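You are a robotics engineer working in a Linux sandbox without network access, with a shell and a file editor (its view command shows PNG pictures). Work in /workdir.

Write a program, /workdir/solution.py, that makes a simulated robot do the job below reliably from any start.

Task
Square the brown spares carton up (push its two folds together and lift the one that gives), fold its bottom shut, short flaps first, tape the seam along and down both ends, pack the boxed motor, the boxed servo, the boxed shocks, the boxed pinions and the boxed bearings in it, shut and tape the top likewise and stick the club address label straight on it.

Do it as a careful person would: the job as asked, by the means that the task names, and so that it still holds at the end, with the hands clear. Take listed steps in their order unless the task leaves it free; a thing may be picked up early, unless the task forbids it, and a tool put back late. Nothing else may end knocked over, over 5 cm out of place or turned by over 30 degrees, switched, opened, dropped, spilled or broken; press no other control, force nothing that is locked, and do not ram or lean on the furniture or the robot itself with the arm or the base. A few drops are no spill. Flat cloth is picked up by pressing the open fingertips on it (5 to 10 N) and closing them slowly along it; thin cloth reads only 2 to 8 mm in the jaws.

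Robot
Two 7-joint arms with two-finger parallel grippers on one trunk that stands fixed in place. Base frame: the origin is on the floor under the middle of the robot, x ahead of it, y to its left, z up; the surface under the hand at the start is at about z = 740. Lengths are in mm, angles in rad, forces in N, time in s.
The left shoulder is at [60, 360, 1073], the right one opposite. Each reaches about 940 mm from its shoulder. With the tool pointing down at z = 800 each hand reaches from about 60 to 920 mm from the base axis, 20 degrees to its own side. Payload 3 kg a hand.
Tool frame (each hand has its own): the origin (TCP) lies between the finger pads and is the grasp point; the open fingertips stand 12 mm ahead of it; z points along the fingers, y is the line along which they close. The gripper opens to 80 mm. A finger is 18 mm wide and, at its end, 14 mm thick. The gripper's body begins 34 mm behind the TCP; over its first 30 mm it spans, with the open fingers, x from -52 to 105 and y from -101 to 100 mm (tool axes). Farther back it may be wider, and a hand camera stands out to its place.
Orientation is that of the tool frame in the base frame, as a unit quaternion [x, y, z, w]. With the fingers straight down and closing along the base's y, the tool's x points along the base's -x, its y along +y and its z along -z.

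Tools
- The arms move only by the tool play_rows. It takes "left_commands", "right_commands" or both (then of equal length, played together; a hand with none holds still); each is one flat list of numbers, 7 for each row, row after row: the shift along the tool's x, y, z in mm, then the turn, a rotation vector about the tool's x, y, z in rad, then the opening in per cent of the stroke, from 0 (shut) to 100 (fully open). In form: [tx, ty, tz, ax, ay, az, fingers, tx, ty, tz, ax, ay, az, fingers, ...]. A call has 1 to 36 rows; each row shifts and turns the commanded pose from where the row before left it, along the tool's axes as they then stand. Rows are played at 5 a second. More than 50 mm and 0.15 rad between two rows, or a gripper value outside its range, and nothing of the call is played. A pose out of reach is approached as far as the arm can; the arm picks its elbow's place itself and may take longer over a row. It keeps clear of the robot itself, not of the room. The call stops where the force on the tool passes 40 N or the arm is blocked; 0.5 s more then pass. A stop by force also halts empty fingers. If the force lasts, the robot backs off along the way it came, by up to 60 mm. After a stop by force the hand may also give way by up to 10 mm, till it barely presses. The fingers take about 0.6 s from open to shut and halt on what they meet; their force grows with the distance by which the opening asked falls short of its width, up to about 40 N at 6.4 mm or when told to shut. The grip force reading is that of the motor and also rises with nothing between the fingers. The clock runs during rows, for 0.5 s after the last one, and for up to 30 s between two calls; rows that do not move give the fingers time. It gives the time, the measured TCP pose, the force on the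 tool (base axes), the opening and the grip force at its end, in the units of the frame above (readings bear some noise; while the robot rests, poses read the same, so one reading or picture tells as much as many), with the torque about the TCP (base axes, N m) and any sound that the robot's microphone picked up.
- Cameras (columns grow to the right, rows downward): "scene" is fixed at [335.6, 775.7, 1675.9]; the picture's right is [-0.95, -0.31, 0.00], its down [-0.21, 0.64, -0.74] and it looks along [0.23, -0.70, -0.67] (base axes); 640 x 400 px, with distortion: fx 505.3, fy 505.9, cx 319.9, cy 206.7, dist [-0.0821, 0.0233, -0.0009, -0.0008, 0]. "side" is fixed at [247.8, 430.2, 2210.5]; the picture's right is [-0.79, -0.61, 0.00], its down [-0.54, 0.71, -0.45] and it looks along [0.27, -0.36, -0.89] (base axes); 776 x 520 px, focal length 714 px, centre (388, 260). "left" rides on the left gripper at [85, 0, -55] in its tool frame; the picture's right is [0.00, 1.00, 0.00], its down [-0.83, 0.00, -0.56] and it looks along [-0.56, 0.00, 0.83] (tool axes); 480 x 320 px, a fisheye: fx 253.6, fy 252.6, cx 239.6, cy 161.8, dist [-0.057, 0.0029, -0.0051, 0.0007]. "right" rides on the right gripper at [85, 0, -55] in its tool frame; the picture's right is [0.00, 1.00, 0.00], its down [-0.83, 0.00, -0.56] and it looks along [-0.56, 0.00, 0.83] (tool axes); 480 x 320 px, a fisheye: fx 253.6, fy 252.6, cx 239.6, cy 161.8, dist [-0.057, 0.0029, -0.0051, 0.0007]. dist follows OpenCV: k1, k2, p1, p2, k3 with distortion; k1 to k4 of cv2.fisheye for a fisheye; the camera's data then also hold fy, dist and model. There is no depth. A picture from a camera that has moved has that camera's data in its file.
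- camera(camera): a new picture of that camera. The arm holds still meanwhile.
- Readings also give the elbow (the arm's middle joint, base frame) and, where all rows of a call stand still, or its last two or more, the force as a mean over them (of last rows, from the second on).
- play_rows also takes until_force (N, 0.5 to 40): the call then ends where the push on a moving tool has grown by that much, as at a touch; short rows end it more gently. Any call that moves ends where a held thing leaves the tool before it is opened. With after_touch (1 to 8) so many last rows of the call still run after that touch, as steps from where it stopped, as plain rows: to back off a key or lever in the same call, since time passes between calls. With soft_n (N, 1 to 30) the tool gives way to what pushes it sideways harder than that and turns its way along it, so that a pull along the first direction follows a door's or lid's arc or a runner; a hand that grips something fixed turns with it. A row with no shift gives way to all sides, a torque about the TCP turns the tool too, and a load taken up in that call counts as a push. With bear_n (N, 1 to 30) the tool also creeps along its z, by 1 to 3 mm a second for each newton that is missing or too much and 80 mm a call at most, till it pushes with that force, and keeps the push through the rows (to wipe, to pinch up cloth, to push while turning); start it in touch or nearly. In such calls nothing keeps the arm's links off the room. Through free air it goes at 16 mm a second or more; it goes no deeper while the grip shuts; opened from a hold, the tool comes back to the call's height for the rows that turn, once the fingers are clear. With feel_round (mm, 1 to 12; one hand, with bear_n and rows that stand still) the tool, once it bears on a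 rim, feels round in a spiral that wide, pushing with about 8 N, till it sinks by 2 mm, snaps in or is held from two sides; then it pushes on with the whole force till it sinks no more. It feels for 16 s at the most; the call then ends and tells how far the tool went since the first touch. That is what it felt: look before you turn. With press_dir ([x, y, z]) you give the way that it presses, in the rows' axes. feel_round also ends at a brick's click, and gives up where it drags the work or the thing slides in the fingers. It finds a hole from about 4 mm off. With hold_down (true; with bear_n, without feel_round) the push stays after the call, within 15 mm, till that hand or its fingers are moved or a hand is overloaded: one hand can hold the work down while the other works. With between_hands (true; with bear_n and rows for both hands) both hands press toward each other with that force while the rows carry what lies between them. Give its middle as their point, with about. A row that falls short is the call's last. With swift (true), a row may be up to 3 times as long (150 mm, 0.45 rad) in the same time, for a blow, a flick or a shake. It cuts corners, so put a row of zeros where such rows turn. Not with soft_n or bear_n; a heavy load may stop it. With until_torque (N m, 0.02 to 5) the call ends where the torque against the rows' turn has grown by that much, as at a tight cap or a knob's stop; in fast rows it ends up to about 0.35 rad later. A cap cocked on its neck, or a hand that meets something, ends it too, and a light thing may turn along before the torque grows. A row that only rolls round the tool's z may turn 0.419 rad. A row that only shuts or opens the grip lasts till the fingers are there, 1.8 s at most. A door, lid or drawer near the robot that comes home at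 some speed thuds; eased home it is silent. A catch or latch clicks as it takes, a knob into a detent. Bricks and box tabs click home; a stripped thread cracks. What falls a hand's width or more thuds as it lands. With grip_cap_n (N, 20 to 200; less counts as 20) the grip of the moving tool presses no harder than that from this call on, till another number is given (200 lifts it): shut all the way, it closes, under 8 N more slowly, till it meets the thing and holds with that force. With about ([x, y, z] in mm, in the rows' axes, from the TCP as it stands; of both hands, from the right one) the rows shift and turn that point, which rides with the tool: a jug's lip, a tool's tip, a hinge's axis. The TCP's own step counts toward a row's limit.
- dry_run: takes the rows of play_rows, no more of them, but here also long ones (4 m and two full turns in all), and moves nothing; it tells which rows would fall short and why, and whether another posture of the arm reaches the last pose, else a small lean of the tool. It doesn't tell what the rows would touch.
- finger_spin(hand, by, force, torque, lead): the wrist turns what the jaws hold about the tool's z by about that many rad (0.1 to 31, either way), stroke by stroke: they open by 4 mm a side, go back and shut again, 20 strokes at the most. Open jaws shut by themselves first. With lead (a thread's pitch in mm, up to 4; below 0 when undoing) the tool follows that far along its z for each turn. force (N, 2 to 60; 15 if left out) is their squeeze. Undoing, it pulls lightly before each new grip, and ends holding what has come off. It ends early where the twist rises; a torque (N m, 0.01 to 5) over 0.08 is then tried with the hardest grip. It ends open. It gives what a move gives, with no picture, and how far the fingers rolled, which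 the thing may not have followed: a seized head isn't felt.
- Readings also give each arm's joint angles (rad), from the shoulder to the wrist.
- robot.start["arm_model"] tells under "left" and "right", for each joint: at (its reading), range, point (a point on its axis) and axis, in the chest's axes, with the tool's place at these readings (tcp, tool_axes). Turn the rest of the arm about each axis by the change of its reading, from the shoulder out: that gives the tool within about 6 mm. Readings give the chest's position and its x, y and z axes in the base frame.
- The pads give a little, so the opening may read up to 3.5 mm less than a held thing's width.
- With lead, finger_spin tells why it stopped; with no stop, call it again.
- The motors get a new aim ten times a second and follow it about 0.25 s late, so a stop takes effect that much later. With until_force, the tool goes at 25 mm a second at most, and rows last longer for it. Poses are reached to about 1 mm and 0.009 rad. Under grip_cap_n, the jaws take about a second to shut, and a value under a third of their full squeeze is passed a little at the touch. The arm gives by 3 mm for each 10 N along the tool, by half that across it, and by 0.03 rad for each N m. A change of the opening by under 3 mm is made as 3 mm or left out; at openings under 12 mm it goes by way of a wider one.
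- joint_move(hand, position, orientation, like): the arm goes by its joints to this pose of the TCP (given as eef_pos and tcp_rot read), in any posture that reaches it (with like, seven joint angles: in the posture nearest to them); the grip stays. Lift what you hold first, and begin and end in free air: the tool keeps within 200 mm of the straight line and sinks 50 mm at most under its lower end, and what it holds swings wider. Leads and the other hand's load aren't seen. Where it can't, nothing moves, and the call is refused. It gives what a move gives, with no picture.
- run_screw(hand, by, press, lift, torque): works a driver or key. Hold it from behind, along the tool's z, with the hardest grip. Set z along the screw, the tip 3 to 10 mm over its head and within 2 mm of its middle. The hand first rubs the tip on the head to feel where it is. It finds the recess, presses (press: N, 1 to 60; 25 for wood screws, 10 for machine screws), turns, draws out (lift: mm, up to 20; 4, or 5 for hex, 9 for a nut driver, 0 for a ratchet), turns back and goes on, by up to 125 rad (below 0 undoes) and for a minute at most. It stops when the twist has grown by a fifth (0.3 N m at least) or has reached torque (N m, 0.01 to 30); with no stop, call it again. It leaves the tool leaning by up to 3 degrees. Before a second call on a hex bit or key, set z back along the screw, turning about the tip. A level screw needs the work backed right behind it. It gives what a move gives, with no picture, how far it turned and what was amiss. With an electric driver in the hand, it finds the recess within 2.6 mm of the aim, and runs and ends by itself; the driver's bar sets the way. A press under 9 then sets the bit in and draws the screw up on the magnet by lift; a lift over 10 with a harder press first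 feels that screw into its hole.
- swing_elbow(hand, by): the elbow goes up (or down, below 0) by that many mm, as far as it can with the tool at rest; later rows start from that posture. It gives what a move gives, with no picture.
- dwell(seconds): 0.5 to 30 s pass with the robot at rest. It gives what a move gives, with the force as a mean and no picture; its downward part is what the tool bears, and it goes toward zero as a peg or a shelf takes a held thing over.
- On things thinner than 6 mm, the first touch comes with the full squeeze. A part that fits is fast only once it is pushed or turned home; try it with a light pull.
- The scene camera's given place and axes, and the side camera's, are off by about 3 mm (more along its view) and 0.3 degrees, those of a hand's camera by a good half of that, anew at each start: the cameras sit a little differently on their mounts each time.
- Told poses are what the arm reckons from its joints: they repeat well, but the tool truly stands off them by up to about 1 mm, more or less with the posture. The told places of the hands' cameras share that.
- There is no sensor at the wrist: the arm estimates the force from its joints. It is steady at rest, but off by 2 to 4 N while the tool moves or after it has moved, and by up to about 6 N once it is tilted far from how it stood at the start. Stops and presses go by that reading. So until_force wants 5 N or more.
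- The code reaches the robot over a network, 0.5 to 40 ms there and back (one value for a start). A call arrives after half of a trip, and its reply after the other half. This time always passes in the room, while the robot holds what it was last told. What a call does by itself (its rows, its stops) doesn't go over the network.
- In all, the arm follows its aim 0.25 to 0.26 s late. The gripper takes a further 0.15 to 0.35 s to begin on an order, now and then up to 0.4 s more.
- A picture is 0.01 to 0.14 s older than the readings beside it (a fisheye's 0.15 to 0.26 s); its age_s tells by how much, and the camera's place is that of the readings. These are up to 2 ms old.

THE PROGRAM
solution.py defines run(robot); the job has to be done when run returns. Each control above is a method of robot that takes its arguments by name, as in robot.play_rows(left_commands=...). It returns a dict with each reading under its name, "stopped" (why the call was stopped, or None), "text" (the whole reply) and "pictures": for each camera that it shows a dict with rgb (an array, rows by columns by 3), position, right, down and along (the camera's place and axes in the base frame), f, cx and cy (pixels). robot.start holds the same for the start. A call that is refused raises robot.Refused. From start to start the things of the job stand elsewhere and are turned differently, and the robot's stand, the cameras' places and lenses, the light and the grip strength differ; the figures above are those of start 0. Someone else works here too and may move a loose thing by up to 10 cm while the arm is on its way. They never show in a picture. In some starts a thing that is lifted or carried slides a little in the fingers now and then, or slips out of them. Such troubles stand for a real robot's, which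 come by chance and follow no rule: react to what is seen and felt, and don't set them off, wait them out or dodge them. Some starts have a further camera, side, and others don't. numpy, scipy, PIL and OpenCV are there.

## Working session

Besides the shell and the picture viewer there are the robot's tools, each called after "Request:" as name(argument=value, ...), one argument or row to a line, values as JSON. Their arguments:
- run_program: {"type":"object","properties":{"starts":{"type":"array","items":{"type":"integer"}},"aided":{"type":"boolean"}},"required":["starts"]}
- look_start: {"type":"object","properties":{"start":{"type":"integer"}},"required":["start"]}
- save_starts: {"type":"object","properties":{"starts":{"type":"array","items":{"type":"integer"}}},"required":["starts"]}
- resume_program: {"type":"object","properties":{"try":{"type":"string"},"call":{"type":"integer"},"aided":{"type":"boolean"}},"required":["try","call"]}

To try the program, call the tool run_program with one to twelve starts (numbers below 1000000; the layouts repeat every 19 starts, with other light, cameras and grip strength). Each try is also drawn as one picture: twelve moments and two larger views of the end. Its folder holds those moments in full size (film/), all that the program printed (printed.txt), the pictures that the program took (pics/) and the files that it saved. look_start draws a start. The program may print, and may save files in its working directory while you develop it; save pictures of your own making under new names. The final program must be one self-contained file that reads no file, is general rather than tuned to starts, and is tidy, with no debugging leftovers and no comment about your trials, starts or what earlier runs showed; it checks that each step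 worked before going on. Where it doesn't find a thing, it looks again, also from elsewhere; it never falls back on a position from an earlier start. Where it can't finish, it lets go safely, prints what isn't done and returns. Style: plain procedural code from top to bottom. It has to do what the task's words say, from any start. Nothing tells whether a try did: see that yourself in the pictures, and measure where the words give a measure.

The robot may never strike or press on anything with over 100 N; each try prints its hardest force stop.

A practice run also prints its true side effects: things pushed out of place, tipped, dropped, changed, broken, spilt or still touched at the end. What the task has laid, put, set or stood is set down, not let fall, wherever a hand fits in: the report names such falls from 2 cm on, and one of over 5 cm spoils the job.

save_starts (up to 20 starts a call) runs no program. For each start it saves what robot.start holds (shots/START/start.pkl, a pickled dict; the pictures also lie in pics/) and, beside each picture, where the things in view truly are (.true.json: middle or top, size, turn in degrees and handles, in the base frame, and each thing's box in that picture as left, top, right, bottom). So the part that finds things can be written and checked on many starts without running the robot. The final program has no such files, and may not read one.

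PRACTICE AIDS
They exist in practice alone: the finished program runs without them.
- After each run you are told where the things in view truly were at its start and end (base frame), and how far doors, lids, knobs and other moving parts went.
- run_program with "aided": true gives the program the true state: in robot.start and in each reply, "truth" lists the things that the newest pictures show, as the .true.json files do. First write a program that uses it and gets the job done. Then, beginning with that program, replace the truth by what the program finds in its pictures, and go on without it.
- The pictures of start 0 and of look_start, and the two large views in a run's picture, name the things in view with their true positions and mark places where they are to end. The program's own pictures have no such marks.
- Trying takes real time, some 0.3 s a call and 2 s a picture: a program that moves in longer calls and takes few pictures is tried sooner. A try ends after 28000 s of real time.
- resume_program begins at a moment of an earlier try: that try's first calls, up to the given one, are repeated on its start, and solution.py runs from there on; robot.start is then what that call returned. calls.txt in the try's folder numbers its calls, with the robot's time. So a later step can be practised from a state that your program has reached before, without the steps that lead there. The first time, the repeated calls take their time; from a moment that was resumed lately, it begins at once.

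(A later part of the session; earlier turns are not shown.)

Request:
run_program(
  starts=[77,79,81,83,84,85,86,89,90,91,92,93],
  aided=true,
)

```text
start 77: the program ran to its end; ended at 975 s after 532 calls; force stops 0; side effects: boxed servo was let fall 3 cm into its place; boxed shocks was let fall 2 cm into its place; picture: runs/076_start77/film.png
truly, at the start (base frame, mm): brown spares carton middle [635.0, -105.0, 742.0], turned -107.0 degrees; boxed motor middle [542.0, 87.0, 760.0], turned 178.0 degrees; brown spares carton inside top [593.0, -92.0, 813.0], turned -107.0 degrees; boxed servo middle [447.0, -71.0, 753.0], turned 19.0 degrees; boxed shocks middle [624.0, 132.0, 751.0], turned -9.0 degrees; boxed pinions middle [626.0, 51.0, 750.0], turned -87.0 degrees; boxed bearings middle [703.0, 95.0, 752.0], turned 158.0 degrees; club address label middle [821.0, 106.0, 815.0], turned -69.0 degrees; rear left buggy wheel middle [533.0, 365.0, 802.0], turned to -0.0 degrees (shut 0.0, open 360.0); rear right buggy wheel middle [707.0, 365.0, 802.0], turned to -0.0 degrees (shut 0.0, open 360.0); long stick pack middle [578.0, 269.0, 752.0], turned 0.0 degrees; brown spares carton back wall middle [594.0, -238.0, 751.0], turned to 178.0 degrees (shut 90.0, open 0.0); brown spares carton right wall middle [585.0, -267.0, 744.0], turned to 2.0 degrees (shut 90.0, open 0.0); silver buggy motor middle [712.0, 271.0, 758.0], turned 0.0 degrees; brown spares carton back top flap middle [676.0, -264.0, 751.0], turned to 0.0 degrees (shut 90.0, open 0.0); brown spares carton right top flap middle [663.0, -292.0, 744.0], turned to -0.0 degrees (shut 90.0, open 0.0)
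truly, at the end (base frame, mm): brown spares carton middle [565.0, -196.0, 792.0], turned 180.0 degrees; boxed motor middle [565.0, -164.0, 765.0], turned -89.0 degrees; brown spares carton inside top [565.0, -125.0, 748.0], turned 180.0 degrees; boxed servo middle [566.0, -110.0, 756.0], turned 90.0 degrees; boxed shocks middle [566.0, -111.0, 780.0], turned -90.0 degrees; boxed pinions middle [564.0, -163.0, 795.0], turned 0.0 degrees; boxed bearings middle [563.0, -111.0, 803.0], turned -178.0 degrees; club address label middle [560.0, -97.0, 845.0], turned -90.0 degrees; rear left buggy wheel middle [533.0, 365.0, 802.0], turned to 1.6 degrees (shut 0.0, open 360.0); yellow capped oil middle [586.0, -582.0, 791.0], turned -90.0 degrees; brown spares carton back top flap middle [563.0, -88.0, 843.0], turned to 90.3 degrees (shut 90.0, open 0.0); brown spares carton front top flap middle [565.0, -161.0, 843.0], turned to 90.3 degrees (shut 90.0, open 0.0); long stick pack middle [578.0, 269.0, 752.0], turned 0.0 degrees; blue battery strap middle [598.0, 205.0, 747.0], turned 0.0 degrees; brown spares carton back wall middle [563.0, -53.0, 792.0], turned to 90.8 degrees (shut 90.0, open 0.0); brown spares carton right top flap middle [498.0, -124.0, 839.0], turned to 90.0 degrees (shut 90.0, open 0.0)
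truly, parts that move: rear left buggy wheel turns from 0 (shut) to 360 (open) degrees: -0 at the start, -0 to 6.9 on the way, 1.6 at the end; rear right buggy wheel turns from 0 (shut) to 360 (open) degrees: -0 at the start, -0 to -0 on the way, -0 at the end; brown spares carton back wall turns from 90 (shut) to 0 (open) degrees: 178 at the start, 46.4 to 178 on the way, 90.8 at the end; brown spares carton right wall turns from 90 (shut) to 0 (open) degrees: 2 at the start, 2 to 133.6 on the way, 89.2 at the end; brown spares carton back top flap turns from 90 (shut) to 0 (open) degrees: 0 at the start, -120.1 to 90.4 on the way, 90.3 at the end; brown spares carton right top flap turns from 90 (shut) to 0 (open) degrees: -0 at the start, -84.3 to 146.3 on the way, 90 at the end; brown spares carton left wall turns from 90 (shut) to 0 (open) degrees: 2 at the start, 2 to 98.8 on the way, 89.2 at the end; brown spares carton left top flap turns from 90 (shut) to 0 (open) degrees: 0 at the start, -83.2 to 145.9 on the way, 90 at the end

start 79: the program ran to its end; ended at 998 s after 531 calls; force stops 0; side effects: boxed motor was let fall 2 cm into its place; boxed servo was let fall 3 cm into its place; boxed shocks was let fall 2 cm into its place; picture: runs/076_start79/film.png
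truly, at the start (base frame, mm): brown spares carton middle [704.0, -37.0, 742.0], turned -72.0 degrees; boxed motor middle [558.0, 111.0, 760.0], turned -130.0 degrees; brown spares carton inside top [662.0, -51.0, 813.0], turned -72.0 degrees; boxed servo middle [643.0, 198.0, 753.0], turned -155.0 degrees; boxed shocks middle [727.0, 207.0, 751.0], turned -70.0 degrees; boxed pinions middle [810.0, 234.0, 750.0], turned -40.0 degrees; boxed bearings middle [758.0, 112.0, 752.0], turned 106.0 degrees; club address label middle [931.0, 237.0, 815.0], turned -117.0 degrees; brown spares carton front bottom flap middle [622.0, -64.0, 742.0], turned to 0.0 degrees (shut 90.0, open 0.0); brown spares carton left bottom flap middle [616.0, -34.0, 748.0], turned to 0.0 degrees (shut 90.0, open 0.0); brown spares carton back bottom flap middle [665.0, -197.0, 751.0], turned to 0.0 degrees (shut 90.0, open 0.0); brown spares carton right bottom flap middle [678.0, -224.0, 744.0], turned to -0.0 degrees (shut 90.0, open 0.0); brown spares carton left wall middle [695.0, -9.0, 748.0], turned to 2.0 degrees (shut 90.0, open 0.0); brown spares carton back wall middle [747.0, -170.0, 751.0], turned to 178.0 degrees (shut 90.0, open 0.0); rear left buggy wheel middle [633.0, 465.0, 802.0], turned to -0.0 degrees (shut 0.0, open 360.0); long stick pack middle [678.0, 369.0, 752.0], turned 0.0 degrees
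truly, at the end (base frame, mm): brown spares carton middle [555.0, -141.0, 792.0], turned 179.0 degrees; boxed motor middle [554.0, -109.0, 765.0], turned -91.0 degrees; brown spares carton inside top [556.0, -70.0, 748.0], turned 179.0 degrees; boxed servo middle [557.0, -54.0, 756.0], turned 88.0 degrees; boxed shocks middle [557.0, -55.0, 780.0], turned -90.0 degrees; boxed pinions middle [555.0, -106.0, 795.0], turned 179.0 degrees; boxed bearings middle [558.0, -55.0, 803.0], turned 180.0 degrees; club address label middle [560.0, -44.0, 845.0], turned -90.0 degrees; brown spares carton back top flap middle [556.0, -33.0, 843.0], turned to 90.3 degrees (shut 90.0, open 0.0); orange towel middle [457.0, -509.0, 760.0], its own corners [[472.0, -516.0, 743.0], [547.0, -444.0, 743.0], [494.0, -435.0, 775.0], [480.0, -663.0, 759.0]], 29% lying open; brown spares carton front top flap middle [555.0, -106.0, 843.0], turned to 90.3 degrees (shut 90.0, open 0.0); brown spares carton back wall middle [556.0, 2.0, 792.0], turned to 90.5 degrees (shut 90.0, open 0.0); brown spares carton right top flap middle [489.0, -68.0, 839.0], turned to 90.0 degrees (shut 90.0, open 0.0); yellow capped oil middle [686.0, -482.0, 791.0], turned -90.0 degrees; rear left buggy wheel middle [633.0, 465.0, 802.0], turned to -0.0 degrees (shut 0.0, open 360.0); brown spares carton left top flap middle [622.0, -71.0, 839.0], turned to 90.3 degrees (shut 90.0, open 0.0)
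truly, parts that move: brown spares carton front bottom flap turns from 90 (shut) to 0 (open) degrees: 0 at the start, -93 to 90.4 on the way, 90 at the end; brown spares carton left bottom flap turns from 90 (shut) to 0 (open) degrees: 0 at the start, 0 to 142.7 on the way, 89.7 at the end; brown spares carton back bottom flap turns from 90 (shut) to 0 (open) degrees: 0 at the start, -93 to 90.3 on the way, 90 at the end; brown spares carton right bottom flap turns from 90 (shut) to 0 (open) degrees: -0 at the start, -0 to 147.2 on the way, 89.7 at the end; brown spares carton left wall turns from 90 (shut) to 0 (open) degrees: 2 at the start, 2 to 133.1 on the way, 89.5 at the end; brown spares carton back wall turns from 90 (shut) to 0 (open) degrees: 178 at the start, 46.9 to 178 on the way, 90.5 at the end; rear left buggy wheel turns from 0 (shut) to 360 (open) degrees: -0 at the start, -0 to -0 on the way, -0 at the end; brown spares carton right wall turns from 90 (shut) to 0 (open) degrees: 2 at the start, 2 to 133.1 on the way, 89.5 at the end

start 81: the program ran to its end; ended at 1115 s after 618 calls; force stops 0; side effects: boxed motor was let fall 3 cm into its place; boxed servo was let fall 4 cm into its place; boxed shocks was let fall 2 cm into its place; picture: runs/076_start81/film.png
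truly, at the start (base frame, mm): boxed motor middle [590.0, 177.0, 760.0], turned 47.0 degrees; brown spares carton inside top [597.0, -45.0, 813.0], turned -156.0 degrees; boxed servo middle [493.0, 47.0, 753.0], turned -78.0 degrees; boxed shocks middle [732.0, 63.0, 751.0], turned 36.0 degrees; boxed pinions middle [610.0, 102.0, 750.0], turned -93.0 degrees; boxed bearings middle [410.0, 19.0, 752.0], turned -55.0 degrees; club address label middle [817.0, 186.0, 815.0], turned -97.0 degrees; brown spares carton back top flap middle [522.0, -221.0, 751.0], turned to 0.0 degrees (shut 90.0, open 0.0); brown spares carton front top flap middle [650.0, -165.0, 742.0], turned to 0.0 degrees (shut 90.0, open 0.0); brown spares carton left top flap middle [676.0, -149.0, 748.0], turned to 0.0 degrees (shut 90.0, open 0.0); brown spares carton back wall middle [487.0, -142.0, 751.0], turned to 178.0 degrees (shut 90.0, open 0.0); brown spares carton right top flap middle [492.0, -229.0, 744.0], turned to -0.0 degrees (shut 90.0, open 0.0); brown spares carton left wall middle [643.0, -74.0, 748.0], turned to 2.0 degrees (shut 90.0, open 0.0); red tape gun middle [636.0, -353.0, 769.0], turned 14.0 degrees; brown spares carton right wall middle [459.0, -154.0, 744.0], turned to 2.0 degrees (shut 90.0, open 0.0); rear left buggy wheel middle [533.0, 415.0, 802.0], turned to -0.0 degrees (shut 0.0, open 360.0)
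truly, at the end (base frame, mm): brown spares carton middle [554.0, -144.0, 792.0], turned 177.0 degrees; boxed motor middle [554.0, -112.0, 765.0], turned 86.0 degrees; brown spares carton inside top [558.0, -72.0, 748.0], turned 177.0 degrees; boxed servo middle [557.0, -59.0, 756.0], turned -93.0 degrees; boxed shocks middle [557.0, -59.0, 780.0], turned 86.0 degrees; boxed pinions middle [557.0, -114.0, 795.0], turned 176.0 degrees; boxed bearings middle [553.0, -56.0, 803.0], turned -3.0 degrees; club address label middle [558.0, -43.0, 845.0], turned -93.0 degrees; brown spares carton front top flap middle [556.0, -108.0, 843.0], turned to 90.3 degrees (shut 90.0, open 0.0); long stick pack middle [578.0, 319.0, 752.0], turned 0.0 degrees; brown spares carton back top flap middle [557.0, -36.0, 843.0], turned to 90.4 degrees (shut 90.0, open 0.0); blue battery strap middle [598.0, 255.0, 747.0], turned 0.0 degrees; yellow capped oil middle [586.0, -532.0, 791.0], turned -90.0 degrees; red tape gun middle [637.0, -351.0, 769.0], turned 16.0 degrees; brown spares carton back wall middle [559.0, 0.0, 792.0], turned to 90.8 degrees (shut 90.0, open 0.0); brown spares carton right top flap middle [491.0, -69.0, 839.0], turned to 90.9 degrees (shut 90.0, open 0.0)
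truly, parts that move: brown spares carton back top flap turns from 90 (shut) to 0 (open) degrees: 0 at the start, -117.5 to 90.4 on the way, 90.4 at the end; brown spares carton front top flap turns from 90 (shut) to 0 (open) degrees: 0 at the start, -121.6 to 90.4 on the way, 90.3 at the end; brown spares carton left top flap turns from 90 (shut) to 0 (open) degrees: 0 at the start, -83.3 to 146.9 on the way, 90.3 at the end; brown spares carton back wall turns from 90 (shut) to 0 (open) degrees: 178 at the start, 47.1 to 178 on the way, 90.8 at the end; brown spares carton right top flap turns from 90 (shut) to 0 (open) degrees: -0 at the start, -81.6 to 150.4 on the way, 90.9 at the end; brown spares carton left wall turns from 90 (shut) to 0 (open) degrees: 2 at the start, 2 to 132.9 on the way, 89.2 at the end; brown spares carton right wall turns from 90 (shut) to 0 (open) degrees: 2 at the start, 2 to 132.9 on the way, 89.2 at the end; rear left buggy wheel turns from 0 (shut) to 360 (open) degrees: -0 at the start, -0 to -0 on the way, -0 at the end

start 83: the program ran to its end; ended at 1010 s after 557 calls; force stops 0; side effects: boxed motor was let fall 2 cm into its place; boxed servo was let fall 3 cm into its place; picture: runs/076_start83/film.png
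truly, at the start (base frame, mm): brown spares carton middle [607.0, -142.0, 742.0], turned -76.0 degrees; boxed motor middle [498.0, 145.0, 760.0], turned -74.0 degrees; brown spares carton inside top [564.0, -153.0, 813.0], turned -76.0 degrees; boxed servo middle [676.0, 46.0, 753.0], turned 9.0 degrees; boxed shocks middle [709.0, 120.0, 751.0], turned -93.0 degrees; boxed pinions middle [523.0, 13.0, 750.0], turned -152.0 degrees; boxed bearings middle [799.0, -31.0, 752.0], turned 171.0 degrees; club address label middle [816.0, 144.0, 815.0], turned -94.0 degrees; brown spares carton back bottom flap middle [557.0, -299.0, 751.0], turned to 0.0 degrees (shut 90.0, open 0.0); brown spares carton right bottom flap middle [568.0, -327.0, 744.0], turned to -0.0 degrees (shut 90.0, open 0.0); red finned motor clamp middle [732.0, 207.0, 757.0], turned -90.0 degrees; brown spares carton back wall middle [640.0, -278.0, 751.0], turned to 178.0 degrees (shut 90.0, open 0.0); brown spares carton right wall middle [648.0, -308.0, 744.0], turned to 2.0 degrees (shut 90.0, open 0.0); silver buggy motor middle [712.0, 271.0, 758.0], turned 0.0 degrees; rear right buggy wheel middle [707.0, 365.0, 802.0], turned to -0.0 degrees (shut 0.0, open 360.0); blue battery strap middle [598.0, 205.0, 747.0], turned 0.0 degrees
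truly, at the end (base frame, mm): brown spares carton middle [555.0, -196.0, 792.0], turned 177.0 degrees; boxed motor middle [557.0, -164.0, 765.0], turned -92.0 degrees; brown spares carton inside top [559.0, -125.0, 748.0], turned 177.0 degrees; boxed servo middle [559.0, -112.0, 756.0], turned 87.0 degrees; boxed shocks middle [560.0, -111.0, 780.0], turned -93.0 degrees; boxed pinions middle [556.0, -164.0, 795.0], turned 178.0 degrees; boxed bearings middle [562.0, -106.0, 803.0], turned -3.0 degrees; club address label middle [560.0, -96.0, 845.0], turned -92.0 degrees; rear left buggy wheel middle [533.0, 365.0, 802.0], turned to -0.0 degrees (shut 0.0, open 360.0); yellow capped oil middle [586.0, -582.0, 791.0], turned -90.0 degrees; brown spares carton front top flap middle [557.0, -161.0, 843.0], turned to 90.3 degrees (shut 90.0, open 0.0); brown spares carton back top flap middle [557.0, -88.0, 843.0], turned to 90.3 degrees (shut 90.0, open 0.0); long stick pack middle [578.0, 269.0, 752.0], turned 0.0 degrees; blue battery strap middle [598.0, 205.0, 747.0], turned 0.0 degrees; brown spares carton back wall middle [559.0, -53.0, 792.0], turned to 91.9 degrees (shut 90.0, open 0.0); brown spares carton right top flap middle [491.0, -120.0, 839.0], turned to 90.0 degrees (shut 90.0, open 0.0)
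truly, parts that move: brown spares carton back bottom flap turns from 90 (shut) to 0 (open) degrees: 0 at the start, -94.3 to 90.3 on the way, 90 at the end; brown spares carton right bottom flap turns from 90 (shut) to 0 (open) degrees: -0 at the start, -0 to 147.4 on the way, 89.7 at the end; brown spares carton back wall turns from 90 (shut) to 0 (open) degrees: 178 at the start, 46.7 to 178 on the way, 91.9 at the end; brown spares carton right wall turns from 90 (shut) to 0 (open) degrees: 2 at the start, 2 to 133.3 on the way, 88.1 at the end; rear right buggy wheel turns from 0 (shut) to 360 (open) degrees: -0 at the start, -0 to -0 on the way, -0 at the end; rear left buggy wheel turns from 0 (shut) to 360 (open) degrees: -0 at the start, -0 to -0 on the way, -0 at the end; brown spares carton left wall turns from 90 (shut) to 0 (open) degrees: 2 at the start, 2 to 133.3 on the way, 88.1 at the end; brown spares carton left top flap turns from 90 (shut) to 0 (open) degrees: 0 at the start, -84.6 to 151.6 on the way, 91.6 at the end

start 84: the program ran to its end; ended at 1028 s after 563 calls; force stops 0; side effects: boxed motor was let fall 3 cm into its place; boxed servo was let fall 2 cm into its place; boxed shocks was let fall 2 cm into its place; picture: runs/076_start84/film.png
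truly, at the start (base frame, mm): brown spares carton middle [549.0, -82.0, 742.0], turned -92.0 degrees; boxed motor middle [483.0, 188.0, 760.0], turned 128.0 degrees; brown spares carton inside top [504.0, -81.0, 813.0], turned -92.0 degrees; boxed servo middle [605.0, 142.0, 753.0], turned -39.0 degrees; boxed shocks middle [710.0, 103.0, 751.0], turned 34.0 degrees; boxed pinions middle [419.0, 65.0, 750.0], turned -47.0 degrees; boxed bearings middle [762.0, -72.0, 752.0], turned -163.0 degrees; club address label middle [848.0, 153.0, 815.0], turned -89.0 degrees; brown spares carton back top flap middle [630.0, -225.0, 751.0], turned to 0.0 degrees (shut 90.0, open 0.0); red finned motor clamp middle [732.0, 257.0, 757.0], turned -90.0 degrees; brown spares carton back wall middle [544.0, -222.0, 751.0], turned to 178.0 degrees (shut 90.0, open 0.0); brown spares carton right wall middle [543.0, -253.0, 744.0], turned to 2.0 degrees (shut 90.0, open 0.0); blue battery strap middle [598.0, 255.0, 747.0], turned 0.0 degrees; silver buggy motor middle [712.0, 321.0, 758.0], turned 0.0 degrees; long stick pack middle [578.0, 319.0, 752.0], turned 0.0 degrees; red tape gun middle [674.0, -398.0, 769.0], turned 10.0 degrees
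truly, at the end (base frame, mm): brown spares carton middle [559.0, -139.0, 792.0], turned 178.0 degrees; boxed motor middle [559.0, -100.0, 765.0], turned 88.0 degrees; brown spares carton inside top [561.0, -67.0, 748.0], turned 178.0 degrees; boxed servo middle [563.0, -51.0, 758.0], turned -91.0 degrees; boxed shocks middle [560.0, -45.0, 782.0], turned -92.0 degrees; boxed pinions middle [560.0, -105.0, 795.0], turned -3.0 degrees; boxed bearings middle [558.0, -51.0, 805.0], turned -2.0 degrees; club address label middle [561.0, -37.0, 845.0], turned -92.0 degrees; rear left buggy wheel middle [533.0, 415.0, 802.0], turned to -0.0 degrees (shut 0.0, open 360.0); brown spares carton back top flap middle [560.0, -31.0, 843.0], turned to 90.2 degrees (shut 90.0, open 0.0); long stick pack middle [578.0, 319.0, 752.0], turned 0.0 degrees; blue battery strap middle [598.0, 255.0, 747.0], turned 0.0 degrees; brown spares carton front top flap middle [560.0, -103.0, 843.0], turned to 90.3 degrees (shut 90.0, open 0.0); yellow capped oil middle [586.0, -532.0, 791.0], turned -90.0 degrees; brown spares carton back wall middle [561.0, 5.0, 792.0], turned to 91.0 degrees (shut 90.0, open 0.0); brown spares carton right top flap middle [494.0, -65.0, 839.0], turned to 89.9 degrees (shut 90.0, open 0.0)
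truly, parts that move: brown spares carton back top flap turns from 90 (shut) to 0 (open) degrees: 0 at the start, -123.4 to 90.4 on the way, 90.2 at the end; brown spares carton back wall turns from 90 (shut) to 0 (open) degrees: 178 at the start, 47.3 to 178 on the way, 91 at the end; brown spares carton right wall turns from 90 (shut) to 0 (open) degrees: 2 at the start, 2 to 132.7 on the way, 89 at the end; rear right buggy wheel turns from 0 (shut) to 360 (open) degrees: -0 at the start, -0 to -0 on the way, -0 at the end; rear left buggy wheel turns from 0 (shut) to 360 (open) degrees: -0 at the start, -0 to -0 on the way, -0 at the end; brown spares carton left top flap turns from 90 (shut) to 0 (open) degrees: 0 at the start, -84.1 to 143.6 on the way, 89.9 at the end; brown spares carton front top flap turns from 90 (shut) to 0 (open) degrees: 0 at the start, -119.1 to 90.4 on the way, 90.3 at the end; brown spares carton left wall turns from 90 (shut) to 0 (open) degrees: 2 at the start, 2 to 132.7 on the way, 89 at the end

start 85: the program ran to its end; ended at 1106 s after 603 calls; force stops 1, the hardest at 40 N; side effects: shock oil yellow tipped; shock oil yellow was pushed out of place; boxed motor was let fall 2 cm into its place; boxed servo was let fall 2 cm into its place; boxed shocks was let fall 2 cm into its place; picture: runs/076_start85/film.png
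truly, at the start (base frame, mm): boxed motor middle [610.0, 8.0, 760.0], turned -67.0 degrees; brown spares carton inside top [588.0, -203.0, 813.0], turned -145.0 degrees; boxed servo middle [677.0, 86.0, 753.0], turned -75.0 degrees; boxed shocks middle [428.0, 19.0, 751.0], turned -86.0 degrees; boxed pinions middle [787.0, -48.0, 750.0], turned 72.0 degrees; boxed bearings middle [703.0, -5.0, 752.0], turned 173.0 degrees; club address label middle [849.0, 87.0, 815.0], turned -89.0 degrees; brown spares carton back top flap middle [547.0, -390.0, 751.0], turned to 0.0 degrees (shut 90.0, open 0.0); brown spares carton right top flap middle [520.0, -404.0, 744.0], turned to -0.0 degrees (shut 90.0, open 0.0); brown spares carton back wall middle [498.0, -319.0, 751.0], turned to 178.0 degrees (shut 90.0, open 0.0); brown spares carton right wall middle [473.0, -336.0, 744.0], turned to 2.0 degrees (shut 90.0, open 0.0); brown spares carton back bottom flap middle [449.0, -248.0, 751.0], turned to 0.0 degrees (shut 90.0, open 0.0); brown spares carton right bottom flap middle [426.0, -268.0, 744.0], turned to -0.0 degrees (shut 90.0, open 0.0); blue battery strap middle [648.0, 155.0, 747.0], turned 0.0 degrees; red tape gun middle [647.0, -506.0, 769.0], turned 1.0 degrees; rear left buggy wheel middle [583.0, 315.0, 802.0], turned to -0.0 degrees (shut 0.0, open 360.0)
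truly, at the end (base frame, mm): brown spares carton middle [554.0, -245.0, 792.0], turned 179.0 degrees; boxed motor middle [555.0, -211.0, 765.0], turned 90.0 degrees; brown spares carton inside top [555.0, -174.0, 748.0], turned 179.0 degrees; boxed servo middle [556.0, -160.0, 756.0], turned 89.0 degrees; boxed shocks middle [555.0, -157.0, 780.0], turned -91.0 degrees; boxed pinions middle [556.0, -211.0, 795.0], turned -1.0 degrees; boxed bearings middle [556.0, -156.0, 803.0], turned 179.0 degrees; club address label middle [559.0, -150.0, 845.0], turned -91.0 degrees; brown spares carton front top flap middle [555.0, -210.0, 843.0], turned to 90.2 degrees (shut 90.0, open 0.0); rear left buggy wheel middle [584.0, 315.0, 802.0], turned to -2.4 degrees (shut 0.0, open 360.0); brown spares carton back top flap middle [555.0, -137.0, 843.0], turned to 90.3 degrees (shut 90.0, open 0.0); brown spares carton back wall middle [555.0, -102.0, 792.0], turned to 90.5 degrees (shut 90.0, open 0.0); red tape gun middle [649.0, -514.0, 769.0], turned 2.0 degrees; long stick pack middle [628.0, 219.0, 752.0], turned 0.0 degrees; brown spares carton right top flap middle [489.0, -172.0, 839.0], turned to 90.0 degrees (shut 90.0, open 0.0); blue battery strap middle [648.0, 155.0, 747.0], turned 0.0 degrees
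truly, parts that move: brown spares carton back top flap turns from 90 (shut) to 0 (open) degrees: 0 at the start, -119.4 to 90.4 on the way, 90.3 at the end; brown spares carton right top flap turns from 90 (shut) to 0 (open) degrees: -0 at the start, -83.6 to 145.3 on the way, 90 at the end; brown spares carton back wall turns from 90 (shut) to 0 (open) degrees: 178 at the start, 45.5 to 178 on the way, 90.5 at the end; brown spares carton right wall turns from 90 (shut) to 0 (open) degrees: 2 at the start, 2 to 134.5 on the way, 89.5 at the end; brown spares carton back bottom flap turns from 90 (shut) to 0 (open) degrees: 0 at the start, -91.9 to 90.3 on the way, 90 at the end; brown spares carton right bottom flap turns from 90 (shut) to 0 (open) degrees: -0 at the start, -0 to 148.3 on the way, 89.7 at the end; rear left buggy wheel turns from 0 (shut) to 360 (open) degrees: -0 at the start, -2.4 to -0 on the way, -2.4 at the end; brown spares carton front top flap turns from 90 (shut) to 0 (open) degrees: 0 at the start, -123.5 to 90.3 on the way, 90.2 at the end

start 86: the program ran to its end; ended at 483 s after 240 calls; force stops 0; side effects: none; picture: runs/076_start86/film.png
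truly, at the start (base frame, mm): brown spares carton middle [553.0, -124.0, 742.0], turned -63.0 degrees; boxed motor middle [727.0, 60.0, 760.0], turned 171.0 degrees; brown spares carton inside top [514.0, -145.0, 813.0], turned -63.0 degrees; boxed servo middle [440.0, 105.0, 753.0], turned -46.0 degrees; boxed shocks middle [598.0, 118.0, 751.0], turned 62.0 degrees; boxed pinions middle [520.0, 60.0, 750.0], turned 74.0 degrees; boxed bearings middle [832.0, -16.0, 752.0], turned 159.0 degrees; club address label middle [824.0, 118.0, 815.0], turned -69.0 degrees; brown spares carton back wall middle [618.0, -248.0, 751.0], turned to 178.0 degrees (shut 90.0, open 0.0); brown spares carton back bottom flap middle [541.0, -288.0, 751.0], turned to 0.0 degrees (shut 90.0, open 0.0); brown spares carton right wall middle [632.0, -275.0, 744.0], turned to 2.0 degrees (shut 90.0, open 0.0); brown spares carton right bottom flap middle [558.0, -313.0, 744.0], turned to -0.0 degrees (shut 90.0, open 0.0); brown spares carton back top flap middle [694.0, -209.0, 751.0], turned to 0.0 degrees (shut 90.0, open 0.0); red tape gun middle [614.0, -438.0, 769.0], turned 10.0 degrees; blue battery strap middle [598.0, 205.0, 747.0], turned 0.0 degrees; brown spares carton front bottom flap middle [477.0, -164.0, 742.0], turned to 0.0 degrees (shut 90.0, open 0.0)
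truly, at the end (base frame, mm): brown spares carton middle [553.0, -124.0, 742.0], turned -63.0 degrees; boxed motor middle [369.0, 264.0, 760.0], turned -1.0 degrees; brown spares carton inside top [514.0, -145.0, 813.0], turned -63.0 degrees; boxed servo middle [410.0, 175.0, 753.0], turned -89.0 degrees; boxed shocks middle [440.0, 354.0, 751.0], turned -180.0 degrees; boxed pinions middle [440.0, 264.0, 750.0], turned 90.0 degrees; boxed bearings middle [768.0, -12.0, 752.0], turned 164.0 degrees; club address label middle [824.0, 118.0, 815.0], turned -69.0 degrees; rear left buggy wheel middle [533.0, 365.0, 802.0], turned to -0.0 degrees (shut 0.0, open 360.0); red tape gun middle [614.0, -438.0, 769.0], turned 10.0 degrees; long stick pack middle [578.0, 269.0, 752.0], turned 0.0 degrees; brown spares carton back bottom flap middle [541.0, -288.0, 751.0], turned to 0.0 degrees (shut 90.0, open 0.0); blue battery strap middle [598.0, 205.0, 747.0], turned 0.0 degrees; brown spares carton right bottom flap middle [558.0, -313.0, 744.0], turned to -0.0 degrees (shut 90.0, open 0.0); yellow capped oil middle [586.0, -582.0, 791.0], turned -90.0 degrees; brown spares carton back wall middle [618.0, -248.0, 751.0], turned to 178.0 degrees (shut 90.0, open 0.0)
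truly, parts that move: brown spares carton back wall turns from 90 (shut) to 0 (open) degrees: 178 at the start, 178 to 178 on the way, 178 at the end; brown spares carton back bottom flap turns from 90 (shut) to 0 (open) degrees: 0 at the start, 0 to 0 on the way, 0 at the end; brown spares carton right wall turns from 90 (shut) to 0 (open) degrees: 2 at the start, 2 to 2 on the way, 2 at the end; brown spares carton right bottom flap turns from 90 (shut) to 0 (open) degrees: -0 at the start, -0 to -0 on the way, -0 at the end; brown spares carton back top flap turns from 90 (shut) to 0 (open) degrees: 0 at the start, 0 to 0 on the way, 0 at the end; brown spares carton front bottom flap turns from 90 (shut) to 0 (open) degrees: 0 at the start, 0 to 0 on the way, 0 at the end; rear left buggy wheel turns from 0 (shut) to 360 (open) degrees: -0 at the start, -0 to -0 on the way, -0 at the end; brown spares carton left top flap turns from 90 (shut) to 0 (open) degrees: 0 at the start, 0 to 0 on the way, 0 at the end
Stopped: the boxes could not be cleared from the work place. Not done: make room, square the carton up, stand it bottom up, open the bottom flaps, fold the bottom, tape the bottom, turn the carton over, open the top flaps, pack the boxes, fold the top, tape the top, stick the label on.

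start 89: the program ran to its end; ended at 1000 s after 537 calls; force stops 0; side effects: boxed servo was let fall 4 cm into its place; picture: runs/076_start89/film.png
truly, at the start (base frame, mm): brown spares carton middle [617.0, 10.0, 742.0], turned -54.0 degrees; boxed motor middle [679.0, 224.0, 760.0], turned 166.0 degrees; brown spares carton inside top [581.0, -16.0, 813.0], turned -54.0 degrees; boxed servo middle [783.0, 115.0, 753.0], turned -28.0 degrees; boxed shocks middle [833.0, 206.0, 751.0], turned -139.0 degrees; boxed pinions middle [832.0, 33.0, 750.0], turned 174.0 degrees; boxed bearings middle [507.0, 161.0, 752.0], turned -79.0 degrees; club address label middle [931.0, 213.0, 815.0], turned -77.0 degrees; brown spares carton back bottom flap middle [629.0, -154.0, 751.0], turned to 0.0 degrees (shut 90.0, open 0.0); red tape gun middle [726.0, -307.0, 769.0], turned 7.0 degrees; brown spares carton back wall middle [699.0, -104.0, 751.0], turned to 178.0 degrees (shut 90.0, open 0.0); brown spares carton back top flap middle [769.0, -53.0, 751.0], turned to 0.0 degrees (shut 90.0, open 0.0); brown spares carton front bottom flap middle [547.0, -41.0, 742.0], turned to 0.0 degrees (shut 90.0, open 0.0); yellow capped oil middle [686.0, -482.0, 791.0], turned -90.0 degrees; brown spares carton left bottom flap middle [533.0, -14.0, 748.0], turned to 0.0 degrees (shut 90.0, open 0.0); brown spares carton left wall middle [600.0, 34.0, 748.0], turned to 2.0 degrees (shut 90.0, open 0.0)
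truly, at the end (base frame, mm): brown spares carton middle [557.0, -140.0, 792.0], turned 178.0 degrees; boxed motor middle [559.0, -105.0, 767.0], turned 86.0 degrees; brown spares carton inside top [560.0, -68.0, 748.0], turned 178.0 degrees; boxed servo middle [563.0, -53.0, 756.0], turned -92.0 degrees; boxed shocks middle [563.0, -52.0, 780.0], turned -92.0 degrees; boxed pinions middle [562.0, -105.0, 797.0], turned 178.0 degrees; boxed bearings middle [563.0, -54.0, 803.0], turned -2.0 degrees; club address label middle [558.0, -38.0, 845.0], turned -93.0 degrees; orange towel middle [457.0, -509.0, 760.0], its own corners [[472.0, -516.0, 743.0], [547.0, -444.0, 743.0], [494.0, -435.0, 775.0], [480.0, -663.0, 759.0]], 29% lying open; brown spares carton back top flap middle [561.0, -32.0, 843.0], turned to 90.3 degrees (shut 90.0, open 0.0); brown spares carton front top flap middle [559.0, -104.0, 843.0], turned to 90.3 degrees (shut 90.0, open 0.0); brown spares carton back wall middle [563.0, 4.0, 792.0], turned to 90.3 degrees (shut 90.0, open 0.0); brown spares carton right top flap middle [494.0, -65.0, 839.0], turned to 89.9 degrees (shut 90.0, open 0.0); yellow capped oil middle [686.0, -482.0, 791.0], turned -90.0 degrees; rear left buggy wheel middle [633.0, 465.0, 802.0], turned to -0.0 degrees (shut 0.0, open 360.0); brown spares carton left top flap middle [626.0, -71.0, 839.0], turned to 90.9 degrees (shut 90.0, open 0.0)
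truly, parts that move: brown spares carton back bottom flap turns from 90 (shut) to 0 (open) degrees: 0 at the start, -93.6 to 90.3 on the way, 90 at the end; brown spares carton back wall turns from 90 (shut) to 0 (open) degrees: 178 at the start, 45.5 to 178 on the way, 90.3 at the end; brown spares carton back top flap turns from 90 (shut) to 0 (open) degrees: 0 at the start, -120.6 to 90.3 on the way, 90.3 at the end; brown spares carton front bottom flap turns from 90 (shut) to 0 (open) degrees: 0 at the start, -94.9 to 90.4 on the way, 90 at the end; brown spares carton left bottom flap turns from 90 (shut) to 0 (open) degrees: 0 at the start, 0 to 141.5 on the way, 89.7 at the end; brown spares carton left wall turns from 90 (shut) to 0 (open) degrees: 2 at the start, 2 to 134.5 on the way, 89.7 at the end; front left buggy wheel turns from 0 (shut) to 360 (open) degrees: -0 at the start, -0 to -0 on the way, -0 at the end; rear left buggy wheel turns from 0 (shut) to 360 (open) degrees: -0 at the start, -0 to -0 on the way, -0 at the end

start 90: the program ran to its end; ended at 502 s after 253 calls; force stops 0; side effects: none; picture: runs/076_start90/film.png
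truly, at the start (base frame, mm): brown spares carton middle [596.0, -179.0, 742.0], turned -102.0 degrees; boxed motor middle [651.0, 68.0, 760.0], turned 166.0 degrees; brown spares carton inside top [552.0, -170.0, 813.0], turned -102.0 degrees; boxed servo middle [446.0, -32.0, 753.0], turned -113.0 degrees; boxed shocks middle [681.0, -21.0, 751.0], turned 115.0 degrees; boxed pinions middle [583.0, -11.0, 750.0], turned -76.0 degrees; boxed bearings middle [759.0, -114.0, 752.0], turned 88.0 degrees; club address label middle [806.0, 46.0, 815.0], turned -87.0 degrees; rear left buggy wheel middle [533.0, 315.0, 802.0], turned to -0.0 degrees (shut 0.0, open 360.0); long stick pack middle [578.0, 219.0, 752.0], turned 0.0 degrees; blue battery strap middle [598.0, 155.0, 747.0], turned 0.0 degrees; brown spares carton back bottom flap middle [483.0, -298.0, 751.0], turned to 0.0 degrees (shut 90.0, open 0.0); brown spares carton back wall middle [567.0, -316.0, 751.0], turned to 178.0 degrees (shut 90.0, open 0.0); silver buggy motor middle [712.0, 221.0, 758.0], turned 0.0 degrees; rear right buggy wheel middle [707.0, 315.0, 802.0], turned to -0.0 degrees (shut 0.0, open 360.0); red finned motor clamp middle [732.0, 157.0, 757.0], turned -90.0 degrees
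truly, at the end (base frame, mm): brown spares carton middle [549.0, -234.0, 861.0], turned 0.0 degrees; boxed motor middle [471.0, 241.0, 760.0], turned 0.0 degrees; brown spares carton inside top [549.0, -162.0, 906.0], turned 0.0 degrees; boxed servo middle [371.0, 90.0, 753.0], turned 179.0 degrees; boxed shocks middle [391.0, 201.0, 751.0], turned -90.0 degrees; boxed pinions middle [460.0, 150.0, 750.0], turned -45.0 degrees; boxed bearings middle [772.0, -379.0, 752.0], turned 134.0 degrees; club address label middle [806.0, 46.0, 815.0], turned -87.0 degrees; brown spares carton back bottom flap middle [551.0, -117.0, 935.0], turned to 49.7 degrees (shut 90.0, open 0.0); brown spares carton front bottom flap middle [549.0, -207.0, 936.0], turned to 47.7 degrees (shut 90.0, open 0.0); brown spares carton back wall middle [551.0, -90.0, 861.0], turned to 91.0 degrees (shut 90.0, open 0.0); brown spares carton left bottom flap middle [484.0, -162.0, 910.0], turned to 87.3 degrees (shut 90.0, open 0.0); rear left buggy wheel middle [533.0, 315.0, 802.0], turned to -0.0 degrees (shut 0.0, open 360.0); brown spares carton right bottom flap middle [616.0, -161.0, 910.0], turned to 87.5 degrees (shut 90.0, open 0.0); long stick pack middle [578.0, 219.0, 752.0], turned 0.0 degrees; brown spares carton left wall middle [448.0, -162.0, 861.0], turned to 89.0 degrees (shut 90.0, open 0.0)
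truly, parts that move: rear left buggy wheel turns from 0 (shut) to 360 (open) degrees: -0 at the start, -0 to -0 on the way, -0 at the end; brown spares carton back bottom flap turns from 90 (shut) to 0 (open) degrees: 0 at the start, -93.1 to 88.2 on the way, 49.7 at the end; brown spares carton back wall turns from 90 (shut) to 0 (open) degrees: 178 at the start, 45.6 to 178 on the way, 91 at the end; rear right buggy wheel turns from 0 (shut) to 360 (open) degrees: -0 at the start, -0 to -0 on the way, -0 at the end; brown spares carton back top flap turns from 90 (shut) to 0 (open) degrees: 0 at the start, -0.4 to 2.3 on the way, 0.8 at the end; brown spares carton left wall turns from 90 (shut) to 0 (open) degrees: 2 at the start, 2 to 134.4 on the way, 89 at the end; brown spares carton left top flap turns from 90 (shut) to 0 (open) degrees: 0 at the start, 0 to 0 on the way, -0 at the end; brown spares carton front top flap turns from 90 (shut) to 0 (open) degrees: 0 at the start, -2.3 to 2.1 on the way, 1.4 at the end
Stopped: the tape does not hold. Not done: tape the bottom, turn the carton over, open the top flaps, pack the boxes, fold the top, tape the top, stick the label on.

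start 91: the program ran to its end; ended at 1088 s after 594 calls; force stops 0; side effects: boxed motor was let fall 3 cm into its place; boxed servo was let fall 3 cm into its place; boxed shocks was let fall 2 cm into its place; picture: runs/076_start91/film.png
truly, at the start (base frame, mm): boxed motor middle [652.0, 113.0, 760.0], turned -123.0 degrees; brown spares carton inside top [514.0, 4.0, 813.0], turned 163.0 degrees; boxed servo middle [551.0, 191.0, 753.0], turned -69.0 degrees; boxed shocks middle [409.0, 191.0, 751.0], turned 15.0 degrees; boxed pinions middle [674.0, -18.0, 750.0], turned 155.0 degrees; boxed bearings middle [706.0, -174.0, 752.0], turned 137.0 degrees; club address label middle [802.0, 149.0, 815.0], turned -92.0 degrees; brown spares carton left top flap middle [506.0, -126.0, 748.0], turned to 0.0 degrees (shut 90.0, open 0.0); blue battery strap middle [598.0, 255.0, 747.0], turned 0.0 degrees; long stick pack middle [578.0, 319.0, 752.0], turned 0.0 degrees; rear left buggy wheel middle [533.0, 415.0, 802.0], turned to -0.0 degrees (shut 0.0, open 360.0); brown spares carton front top flap middle [476.0, -121.0, 742.0], turned to 0.0 degrees (shut 90.0, open 0.0); brown spares carton left wall middle [530.0, -47.0, 748.0], turned to 2.0 degrees (shut 90.0, open 0.0); red finned motor clamp middle [732.0, 257.0, 757.0], turned -90.0 degrees; silver buggy motor middle [712.0, 321.0, 758.0], turned 0.0 degrees; brown spares carton left bottom flap middle [554.0, 32.0, 748.0], turned to 0.0 degrees (shut 90.0, open 0.0)
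truly, at the end (base frame, mm): brown spares carton middle [551.0, -149.0, 792.0], turned 175.0 degrees; boxed motor middle [552.0, -119.0, 765.0], turned -94.0 degrees; boxed servo middle [555.0, -63.0, 756.0], turned -95.0 degrees; boxed shocks middle [556.0, -64.0, 780.0], turned 85.0 degrees; boxed pinions middle [552.0, -116.0, 795.0], turned -5.0 degrees; boxed bearings middle [553.0, -63.0, 803.0], turned -6.0 degrees; club address label middle [556.0, -51.0, 845.0], turned -95.0 degrees; rear left buggy wheel middle [533.0, 415.0, 802.0], turned to -0.0 degrees (shut 0.0, open 360.0); brown spares carton front top flap middle [554.0, -114.0, 843.0], turned to 90.3 degrees (shut 90.0, open 0.0); long stick pack middle [578.0, 319.0, 752.0], turned 0.0 degrees; blue battery strap middle [598.0, 255.0, 747.0], turned 0.0 degrees; yellow capped oil middle [586.0, -532.0, 791.0], turned -90.0 degrees; brown spares carton back top flap middle [553.0, -41.0, 843.0], turned to 90.3 degrees (shut 90.0, open 0.0); red tape gun middle [650.0, -368.0, 769.0], turned 15.0 degrees; brown spares carton back wall middle [556.0, -5.0, 792.0], turned to 92.7 degrees (shut 90.0, open 0.0); brown spares carton right top flap middle [488.0, -70.0, 839.0], turned to 90.0 degrees (shut 90.0, open 0.0)
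truly, parts that move: brown spares carton left top flap turns from 90 (shut) to 0 (open) degrees: 0 at the start, -84.4 to 147.7 on the way, 90 at the end; rear left buggy wheel turns from 0 (shut) to 360 (open) degrees: -0 at the start, -0 to -0 on the way, -0 at the end; brown spares carton front top flap turns from 90 (shut) to 0 (open) degrees: 0 at the start, -122.7 to 90.4 on the way, 90.3 at the end; brown spares carton left wall turns from 90 (shut) to 0 (open) degrees: 2 at the start, 2 to 134.5 on the way, 87.3 at the end; brown spares carton left bottom flap turns from 90 (shut) to 0 (open) degrees: 0 at the start, 0 to 146.7 on the way, 89.7 at the end; rear right buggy wheel turns from 0 (shut) to 360 (open) degrees: -0 at the start, -0 to -0 on the way, -0 at the end; brown spares carton front bottom flap turns from 90 (shut) to 0 (open) degrees: 0 at the start, -95.4 to 90.4 on the way, 90 at the end; brown spares carton back bottom flap turns from 90 (shut) to 0 (open) degrees: 0 at the start, -92.1 to 90.3 on the way, 90 at the end

start 92: the program ran to its end; ended at 499 s after 259 calls; force stops 0; side effects: none; picture: runs/076_start92/film.png
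truly, at the start (base frame, mm): brown spares carton middle [601.0, -69.0, 742.0], turned -77.0 degrees; boxed motor middle [566.0, 165.0, 760.0], turned -83.0 degrees; brown spares carton inside top [557.0, -79.0, 813.0], turned -77.0 degrees; boxed servo middle [479.0, 73.0, 753.0], turned 162.0 degrees; boxed shocks middle [441.0, 202.0, 751.0], turned -61.0 degrees; boxed pinions middle [582.0, 81.0, 750.0], turned -78.0 degrees; boxed bearings middle [648.0, 80.0, 752.0], turned 15.0 degrees; club address label middle [807.0, 199.0, 815.0], turned -101.0 degrees; blue battery strap middle [598.0, 255.0, 747.0], turned 0.0 degrees; long stick pack middle [578.0, 319.0, 752.0], turned 0.0 degrees; red finned motor clamp middle [732.0, 257.0, 757.0], turned -90.0 degrees; silver buggy motor middle [712.0, 321.0, 758.0], turned 0.0 degrees; rear left buggy wheel middle [533.0, 415.0, 802.0], turned to -0.0 degrees (shut 0.0, open 360.0); rear right buggy wheel middle [707.0, 415.0, 802.0], turned to -0.0 degrees (shut 0.0, open 360.0); label feeder middle [832.0, 193.0, 777.0], turned -101.0 degrees; brown spares carton back bottom flap middle [547.0, -224.0, 751.0], turned to 0.0 degrees (shut 90.0, open 0.0)
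truly, at the end (base frame, mm): brown spares carton middle [549.0, -136.0, 861.0], turned 0.0 degrees; boxed motor middle [407.0, 340.0, 760.0], turned 0.0 degrees; brown spares carton inside top [549.0, -64.0, 906.0], turned 0.0 degrees; boxed servo middle [348.0, 120.0, 753.0], turned 0.0 degrees; boxed shocks middle [371.0, 220.0, 751.0], turned 180.0 degrees; boxed pinions middle [452.0, 420.0, 750.0], turned 90.0 degrees; boxed bearings middle [461.0, 290.0, 752.0], turned 45.0 degrees; club address label middle [807.0, 199.0, 815.0], turned -101.0 degrees; brown spares carton back bottom flap middle [552.0, -28.0, 912.0], turned to 90.3 degrees (shut 90.0, open 0.0); brown spares carton back wall middle [552.0, 8.0, 861.0], turned to 91.3 degrees (shut 90.0, open 0.0); brown spares carton front bottom flap middle [549.0, -100.0, 912.0], turned to 90.3 degrees (shut 90.0, open 0.0); red tape gun middle [542.0, -237.0, 769.0], turned -161.0 degrees; brown spares carton left bottom flap middle [484.0, -65.0, 908.0], turned to 90.0 degrees (shut 90.0, open 0.0); rear left buggy wheel middle [533.0, 415.0, 802.0], turned to -0.0 degrees (shut 0.0, open 360.0); long stick pack middle [578.0, 319.0, 752.0], turned 0.0 degrees; blue battery strap middle [598.0, 255.0, 747.0], turned 0.0 degrees
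truly, parts that move: rear left buggy wheel turns from 0 (shut) to 360 (open) degrees: -0 at the start, -0 to -0 on the way, -0 at the end; rear right buggy wheel turns from 0 (shut) to 360 (open) degrees: -0 at the start, -0 to -0 on the way, -0 at the end; brown spares carton back bottom flap turns from 90 (shut) to 0 (open) degrees: 0 at the start, -93.5 to 90.4 on the way, 90.3 at the end; brown spares carton right bottom flap turns from 90 (shut) to 0 (open) degrees: -0 at the start, -0 to 144.6 on the way, 90 at the end; brown spares carton back wall turns from 90 (shut) to 0 (open) degrees: 178 at the start, 46.3 to 178 on the way, 91.3 at the end; brown spares carton right wall turns from 90 (shut) to 0 (open) degrees: 2 at the start, 2 to 133.7 on the way, 88.7 at the end; brown spares carton left wall turns from 90 (shut) to 0 (open) degrees: 2 at the start, 2 to 98.1 on the way, 88.7 at the end; brown spares carton back top flap turns from 90 (shut) to 0 (open) degrees: 0 at the start, -0.2 to 1.5 on the way, 1.4 at the end
Stopped: the tape gun is not to be seen. Not done: tape the bottom, turn the carton over, open the top flaps, pack the boxes, fold the top, tape the top, stick the label on.

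start 93: the program ran to its end; ended at 1060 s after 578 calls; force stops 0; side effects: boxed motor was let fall 2 cm into its place; boxed servo was let fall 4 cm into its place; picture: runs/076_start93/film.png
truly, at the start (base frame, mm): brown spares carton middle [639.0, -156.0, 742.0], turned -116.0 degrees; boxed motor middle [552.0, 56.0, 760.0], turned -169.0 degrees; brown spares carton inside top [599.0, -137.0, 813.0], turned -116.0 degrees; boxed servo middle [427.0, 53.0, 753.0], turned 144.0 degrees; boxed shocks middle [427.0, 147.0, 751.0], turned 110.0 degrees; boxed pinions middle [631.0, 36.0, 750.0], turned 55.0 degrees; boxed bearings middle [816.0, 30.0, 752.0], turned -1.0 degrees; club address label middle [824.0, 154.0, 815.0], turned -109.0 degrees; rear right buggy wheel middle [707.0, 365.0, 802.0], turned to -0.0 degrees (shut 0.0, open 360.0); rear left buggy wheel middle [533.0, 365.0, 802.0], turned to -0.0 degrees (shut 0.0, open 360.0); brown spares carton back bottom flap middle [500.0, -245.0, 751.0], turned to 0.0 degrees (shut 90.0, open 0.0); long stick pack middle [578.0, 269.0, 752.0], turned 0.0 degrees; silver buggy motor middle [712.0, 271.0, 758.0], turned 0.0 degrees; brown spares carton right bottom flap middle [491.0, -273.0, 744.0], turned to -0.0 degrees (shut 90.0, open 0.0); brown spares carton back wall middle [578.0, -282.0, 751.0], turned to 178.0 degrees (shut 90.0, open 0.0); blue battery strap middle [598.0, 205.0, 747.0], turned 0.0 degrees
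truly, at the end (base frame, mm): brown spares carton middle [557.0, -188.0, 792.0], turned 177.0 degrees; boxed motor middle [559.0, -155.0, 765.0], turned -93.0 degrees; brown spares carton inside top [561.0, -116.0, 748.0], turned 177.0 degrees; boxed servo middle [562.0, -98.0, 756.0], turned -94.0 degrees; boxed shocks middle [562.0, -102.0, 780.0], turned 86.0 degrees; boxed pinions middle [560.0, -155.0, 795.0], turned 177.0 degrees; boxed bearings middle [561.0, -101.0, 803.0], turned -4.0 degrees; club address label middle [559.0, -88.0, 845.0], turned -94.0 degrees; brown spares carton back top flap middle [560.0, -80.0, 843.0], turned to 90.3 degrees (shut 90.0, open 0.0); long stick pack middle [578.0, 269.0, 752.0], turned 0.0 degrees; brown spares carton front top flap middle [559.0, -152.0, 843.0], turned to 90.3 degrees (shut 90.0, open 0.0); blue battery strap middle [598.0, 205.0, 747.0], turned 0.0 degrees; yellow capped oil middle [586.0, -582.0, 791.0], turned -90.0 degrees; brown spares carton back wall middle [562.0, -44.0, 792.0], turned to 91.5 degrees (shut 90.0, open 0.0); brown spares carton right top flap middle [494.0, -111.0, 839.0], turned to 90.0 degrees (shut 90.0, open 0.0); red tape gun middle [679.0, -441.0, 769.0], turned 10.0 degrees
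truly, parts that move: rear right buggy wheel turns from 0 (shut) to 360 (open) degrees: -0 at the start, -0 to -0 on the way, -0 at the end; rear left buggy wheel turns from 0 (shut) to 360 (open) degrees: -0 at the start, -0 to -0 on the way, -0 at the end; brown spares carton back bottom flap turns from 90 (shut) to 0 (open) degrees: 0 at the start, -92.3 to 90.3 on the way, 90 at the end; brown spares carton right bottom flap turns from 90 (shut) to 0 (open) degrees: -0 at the start, -0 to 146.3 on the way, 89.7 at the end; brown spares carton back wall turns from 90 (shut) to 0 (open) degrees: 178 at the start, 46.3 to 178 on the way, 91.5 at the end; brown spares carton left wall turns from 90 (shut) to 0 (open) degrees: 2 at the start, 2 to 122.3 on the way, 88.5 at the end; brown spares carton left bottom flap turns from 90 (shut) to 0 (open) degrees: 0 at the start, 0 to 144.3 on the way, 89.7 at the end; brown spares carton left top flap turns from 90 (shut) to 0 (open) degrees: 0 at the start, -84.2 to 147.1 on the way, 90 at the end
```

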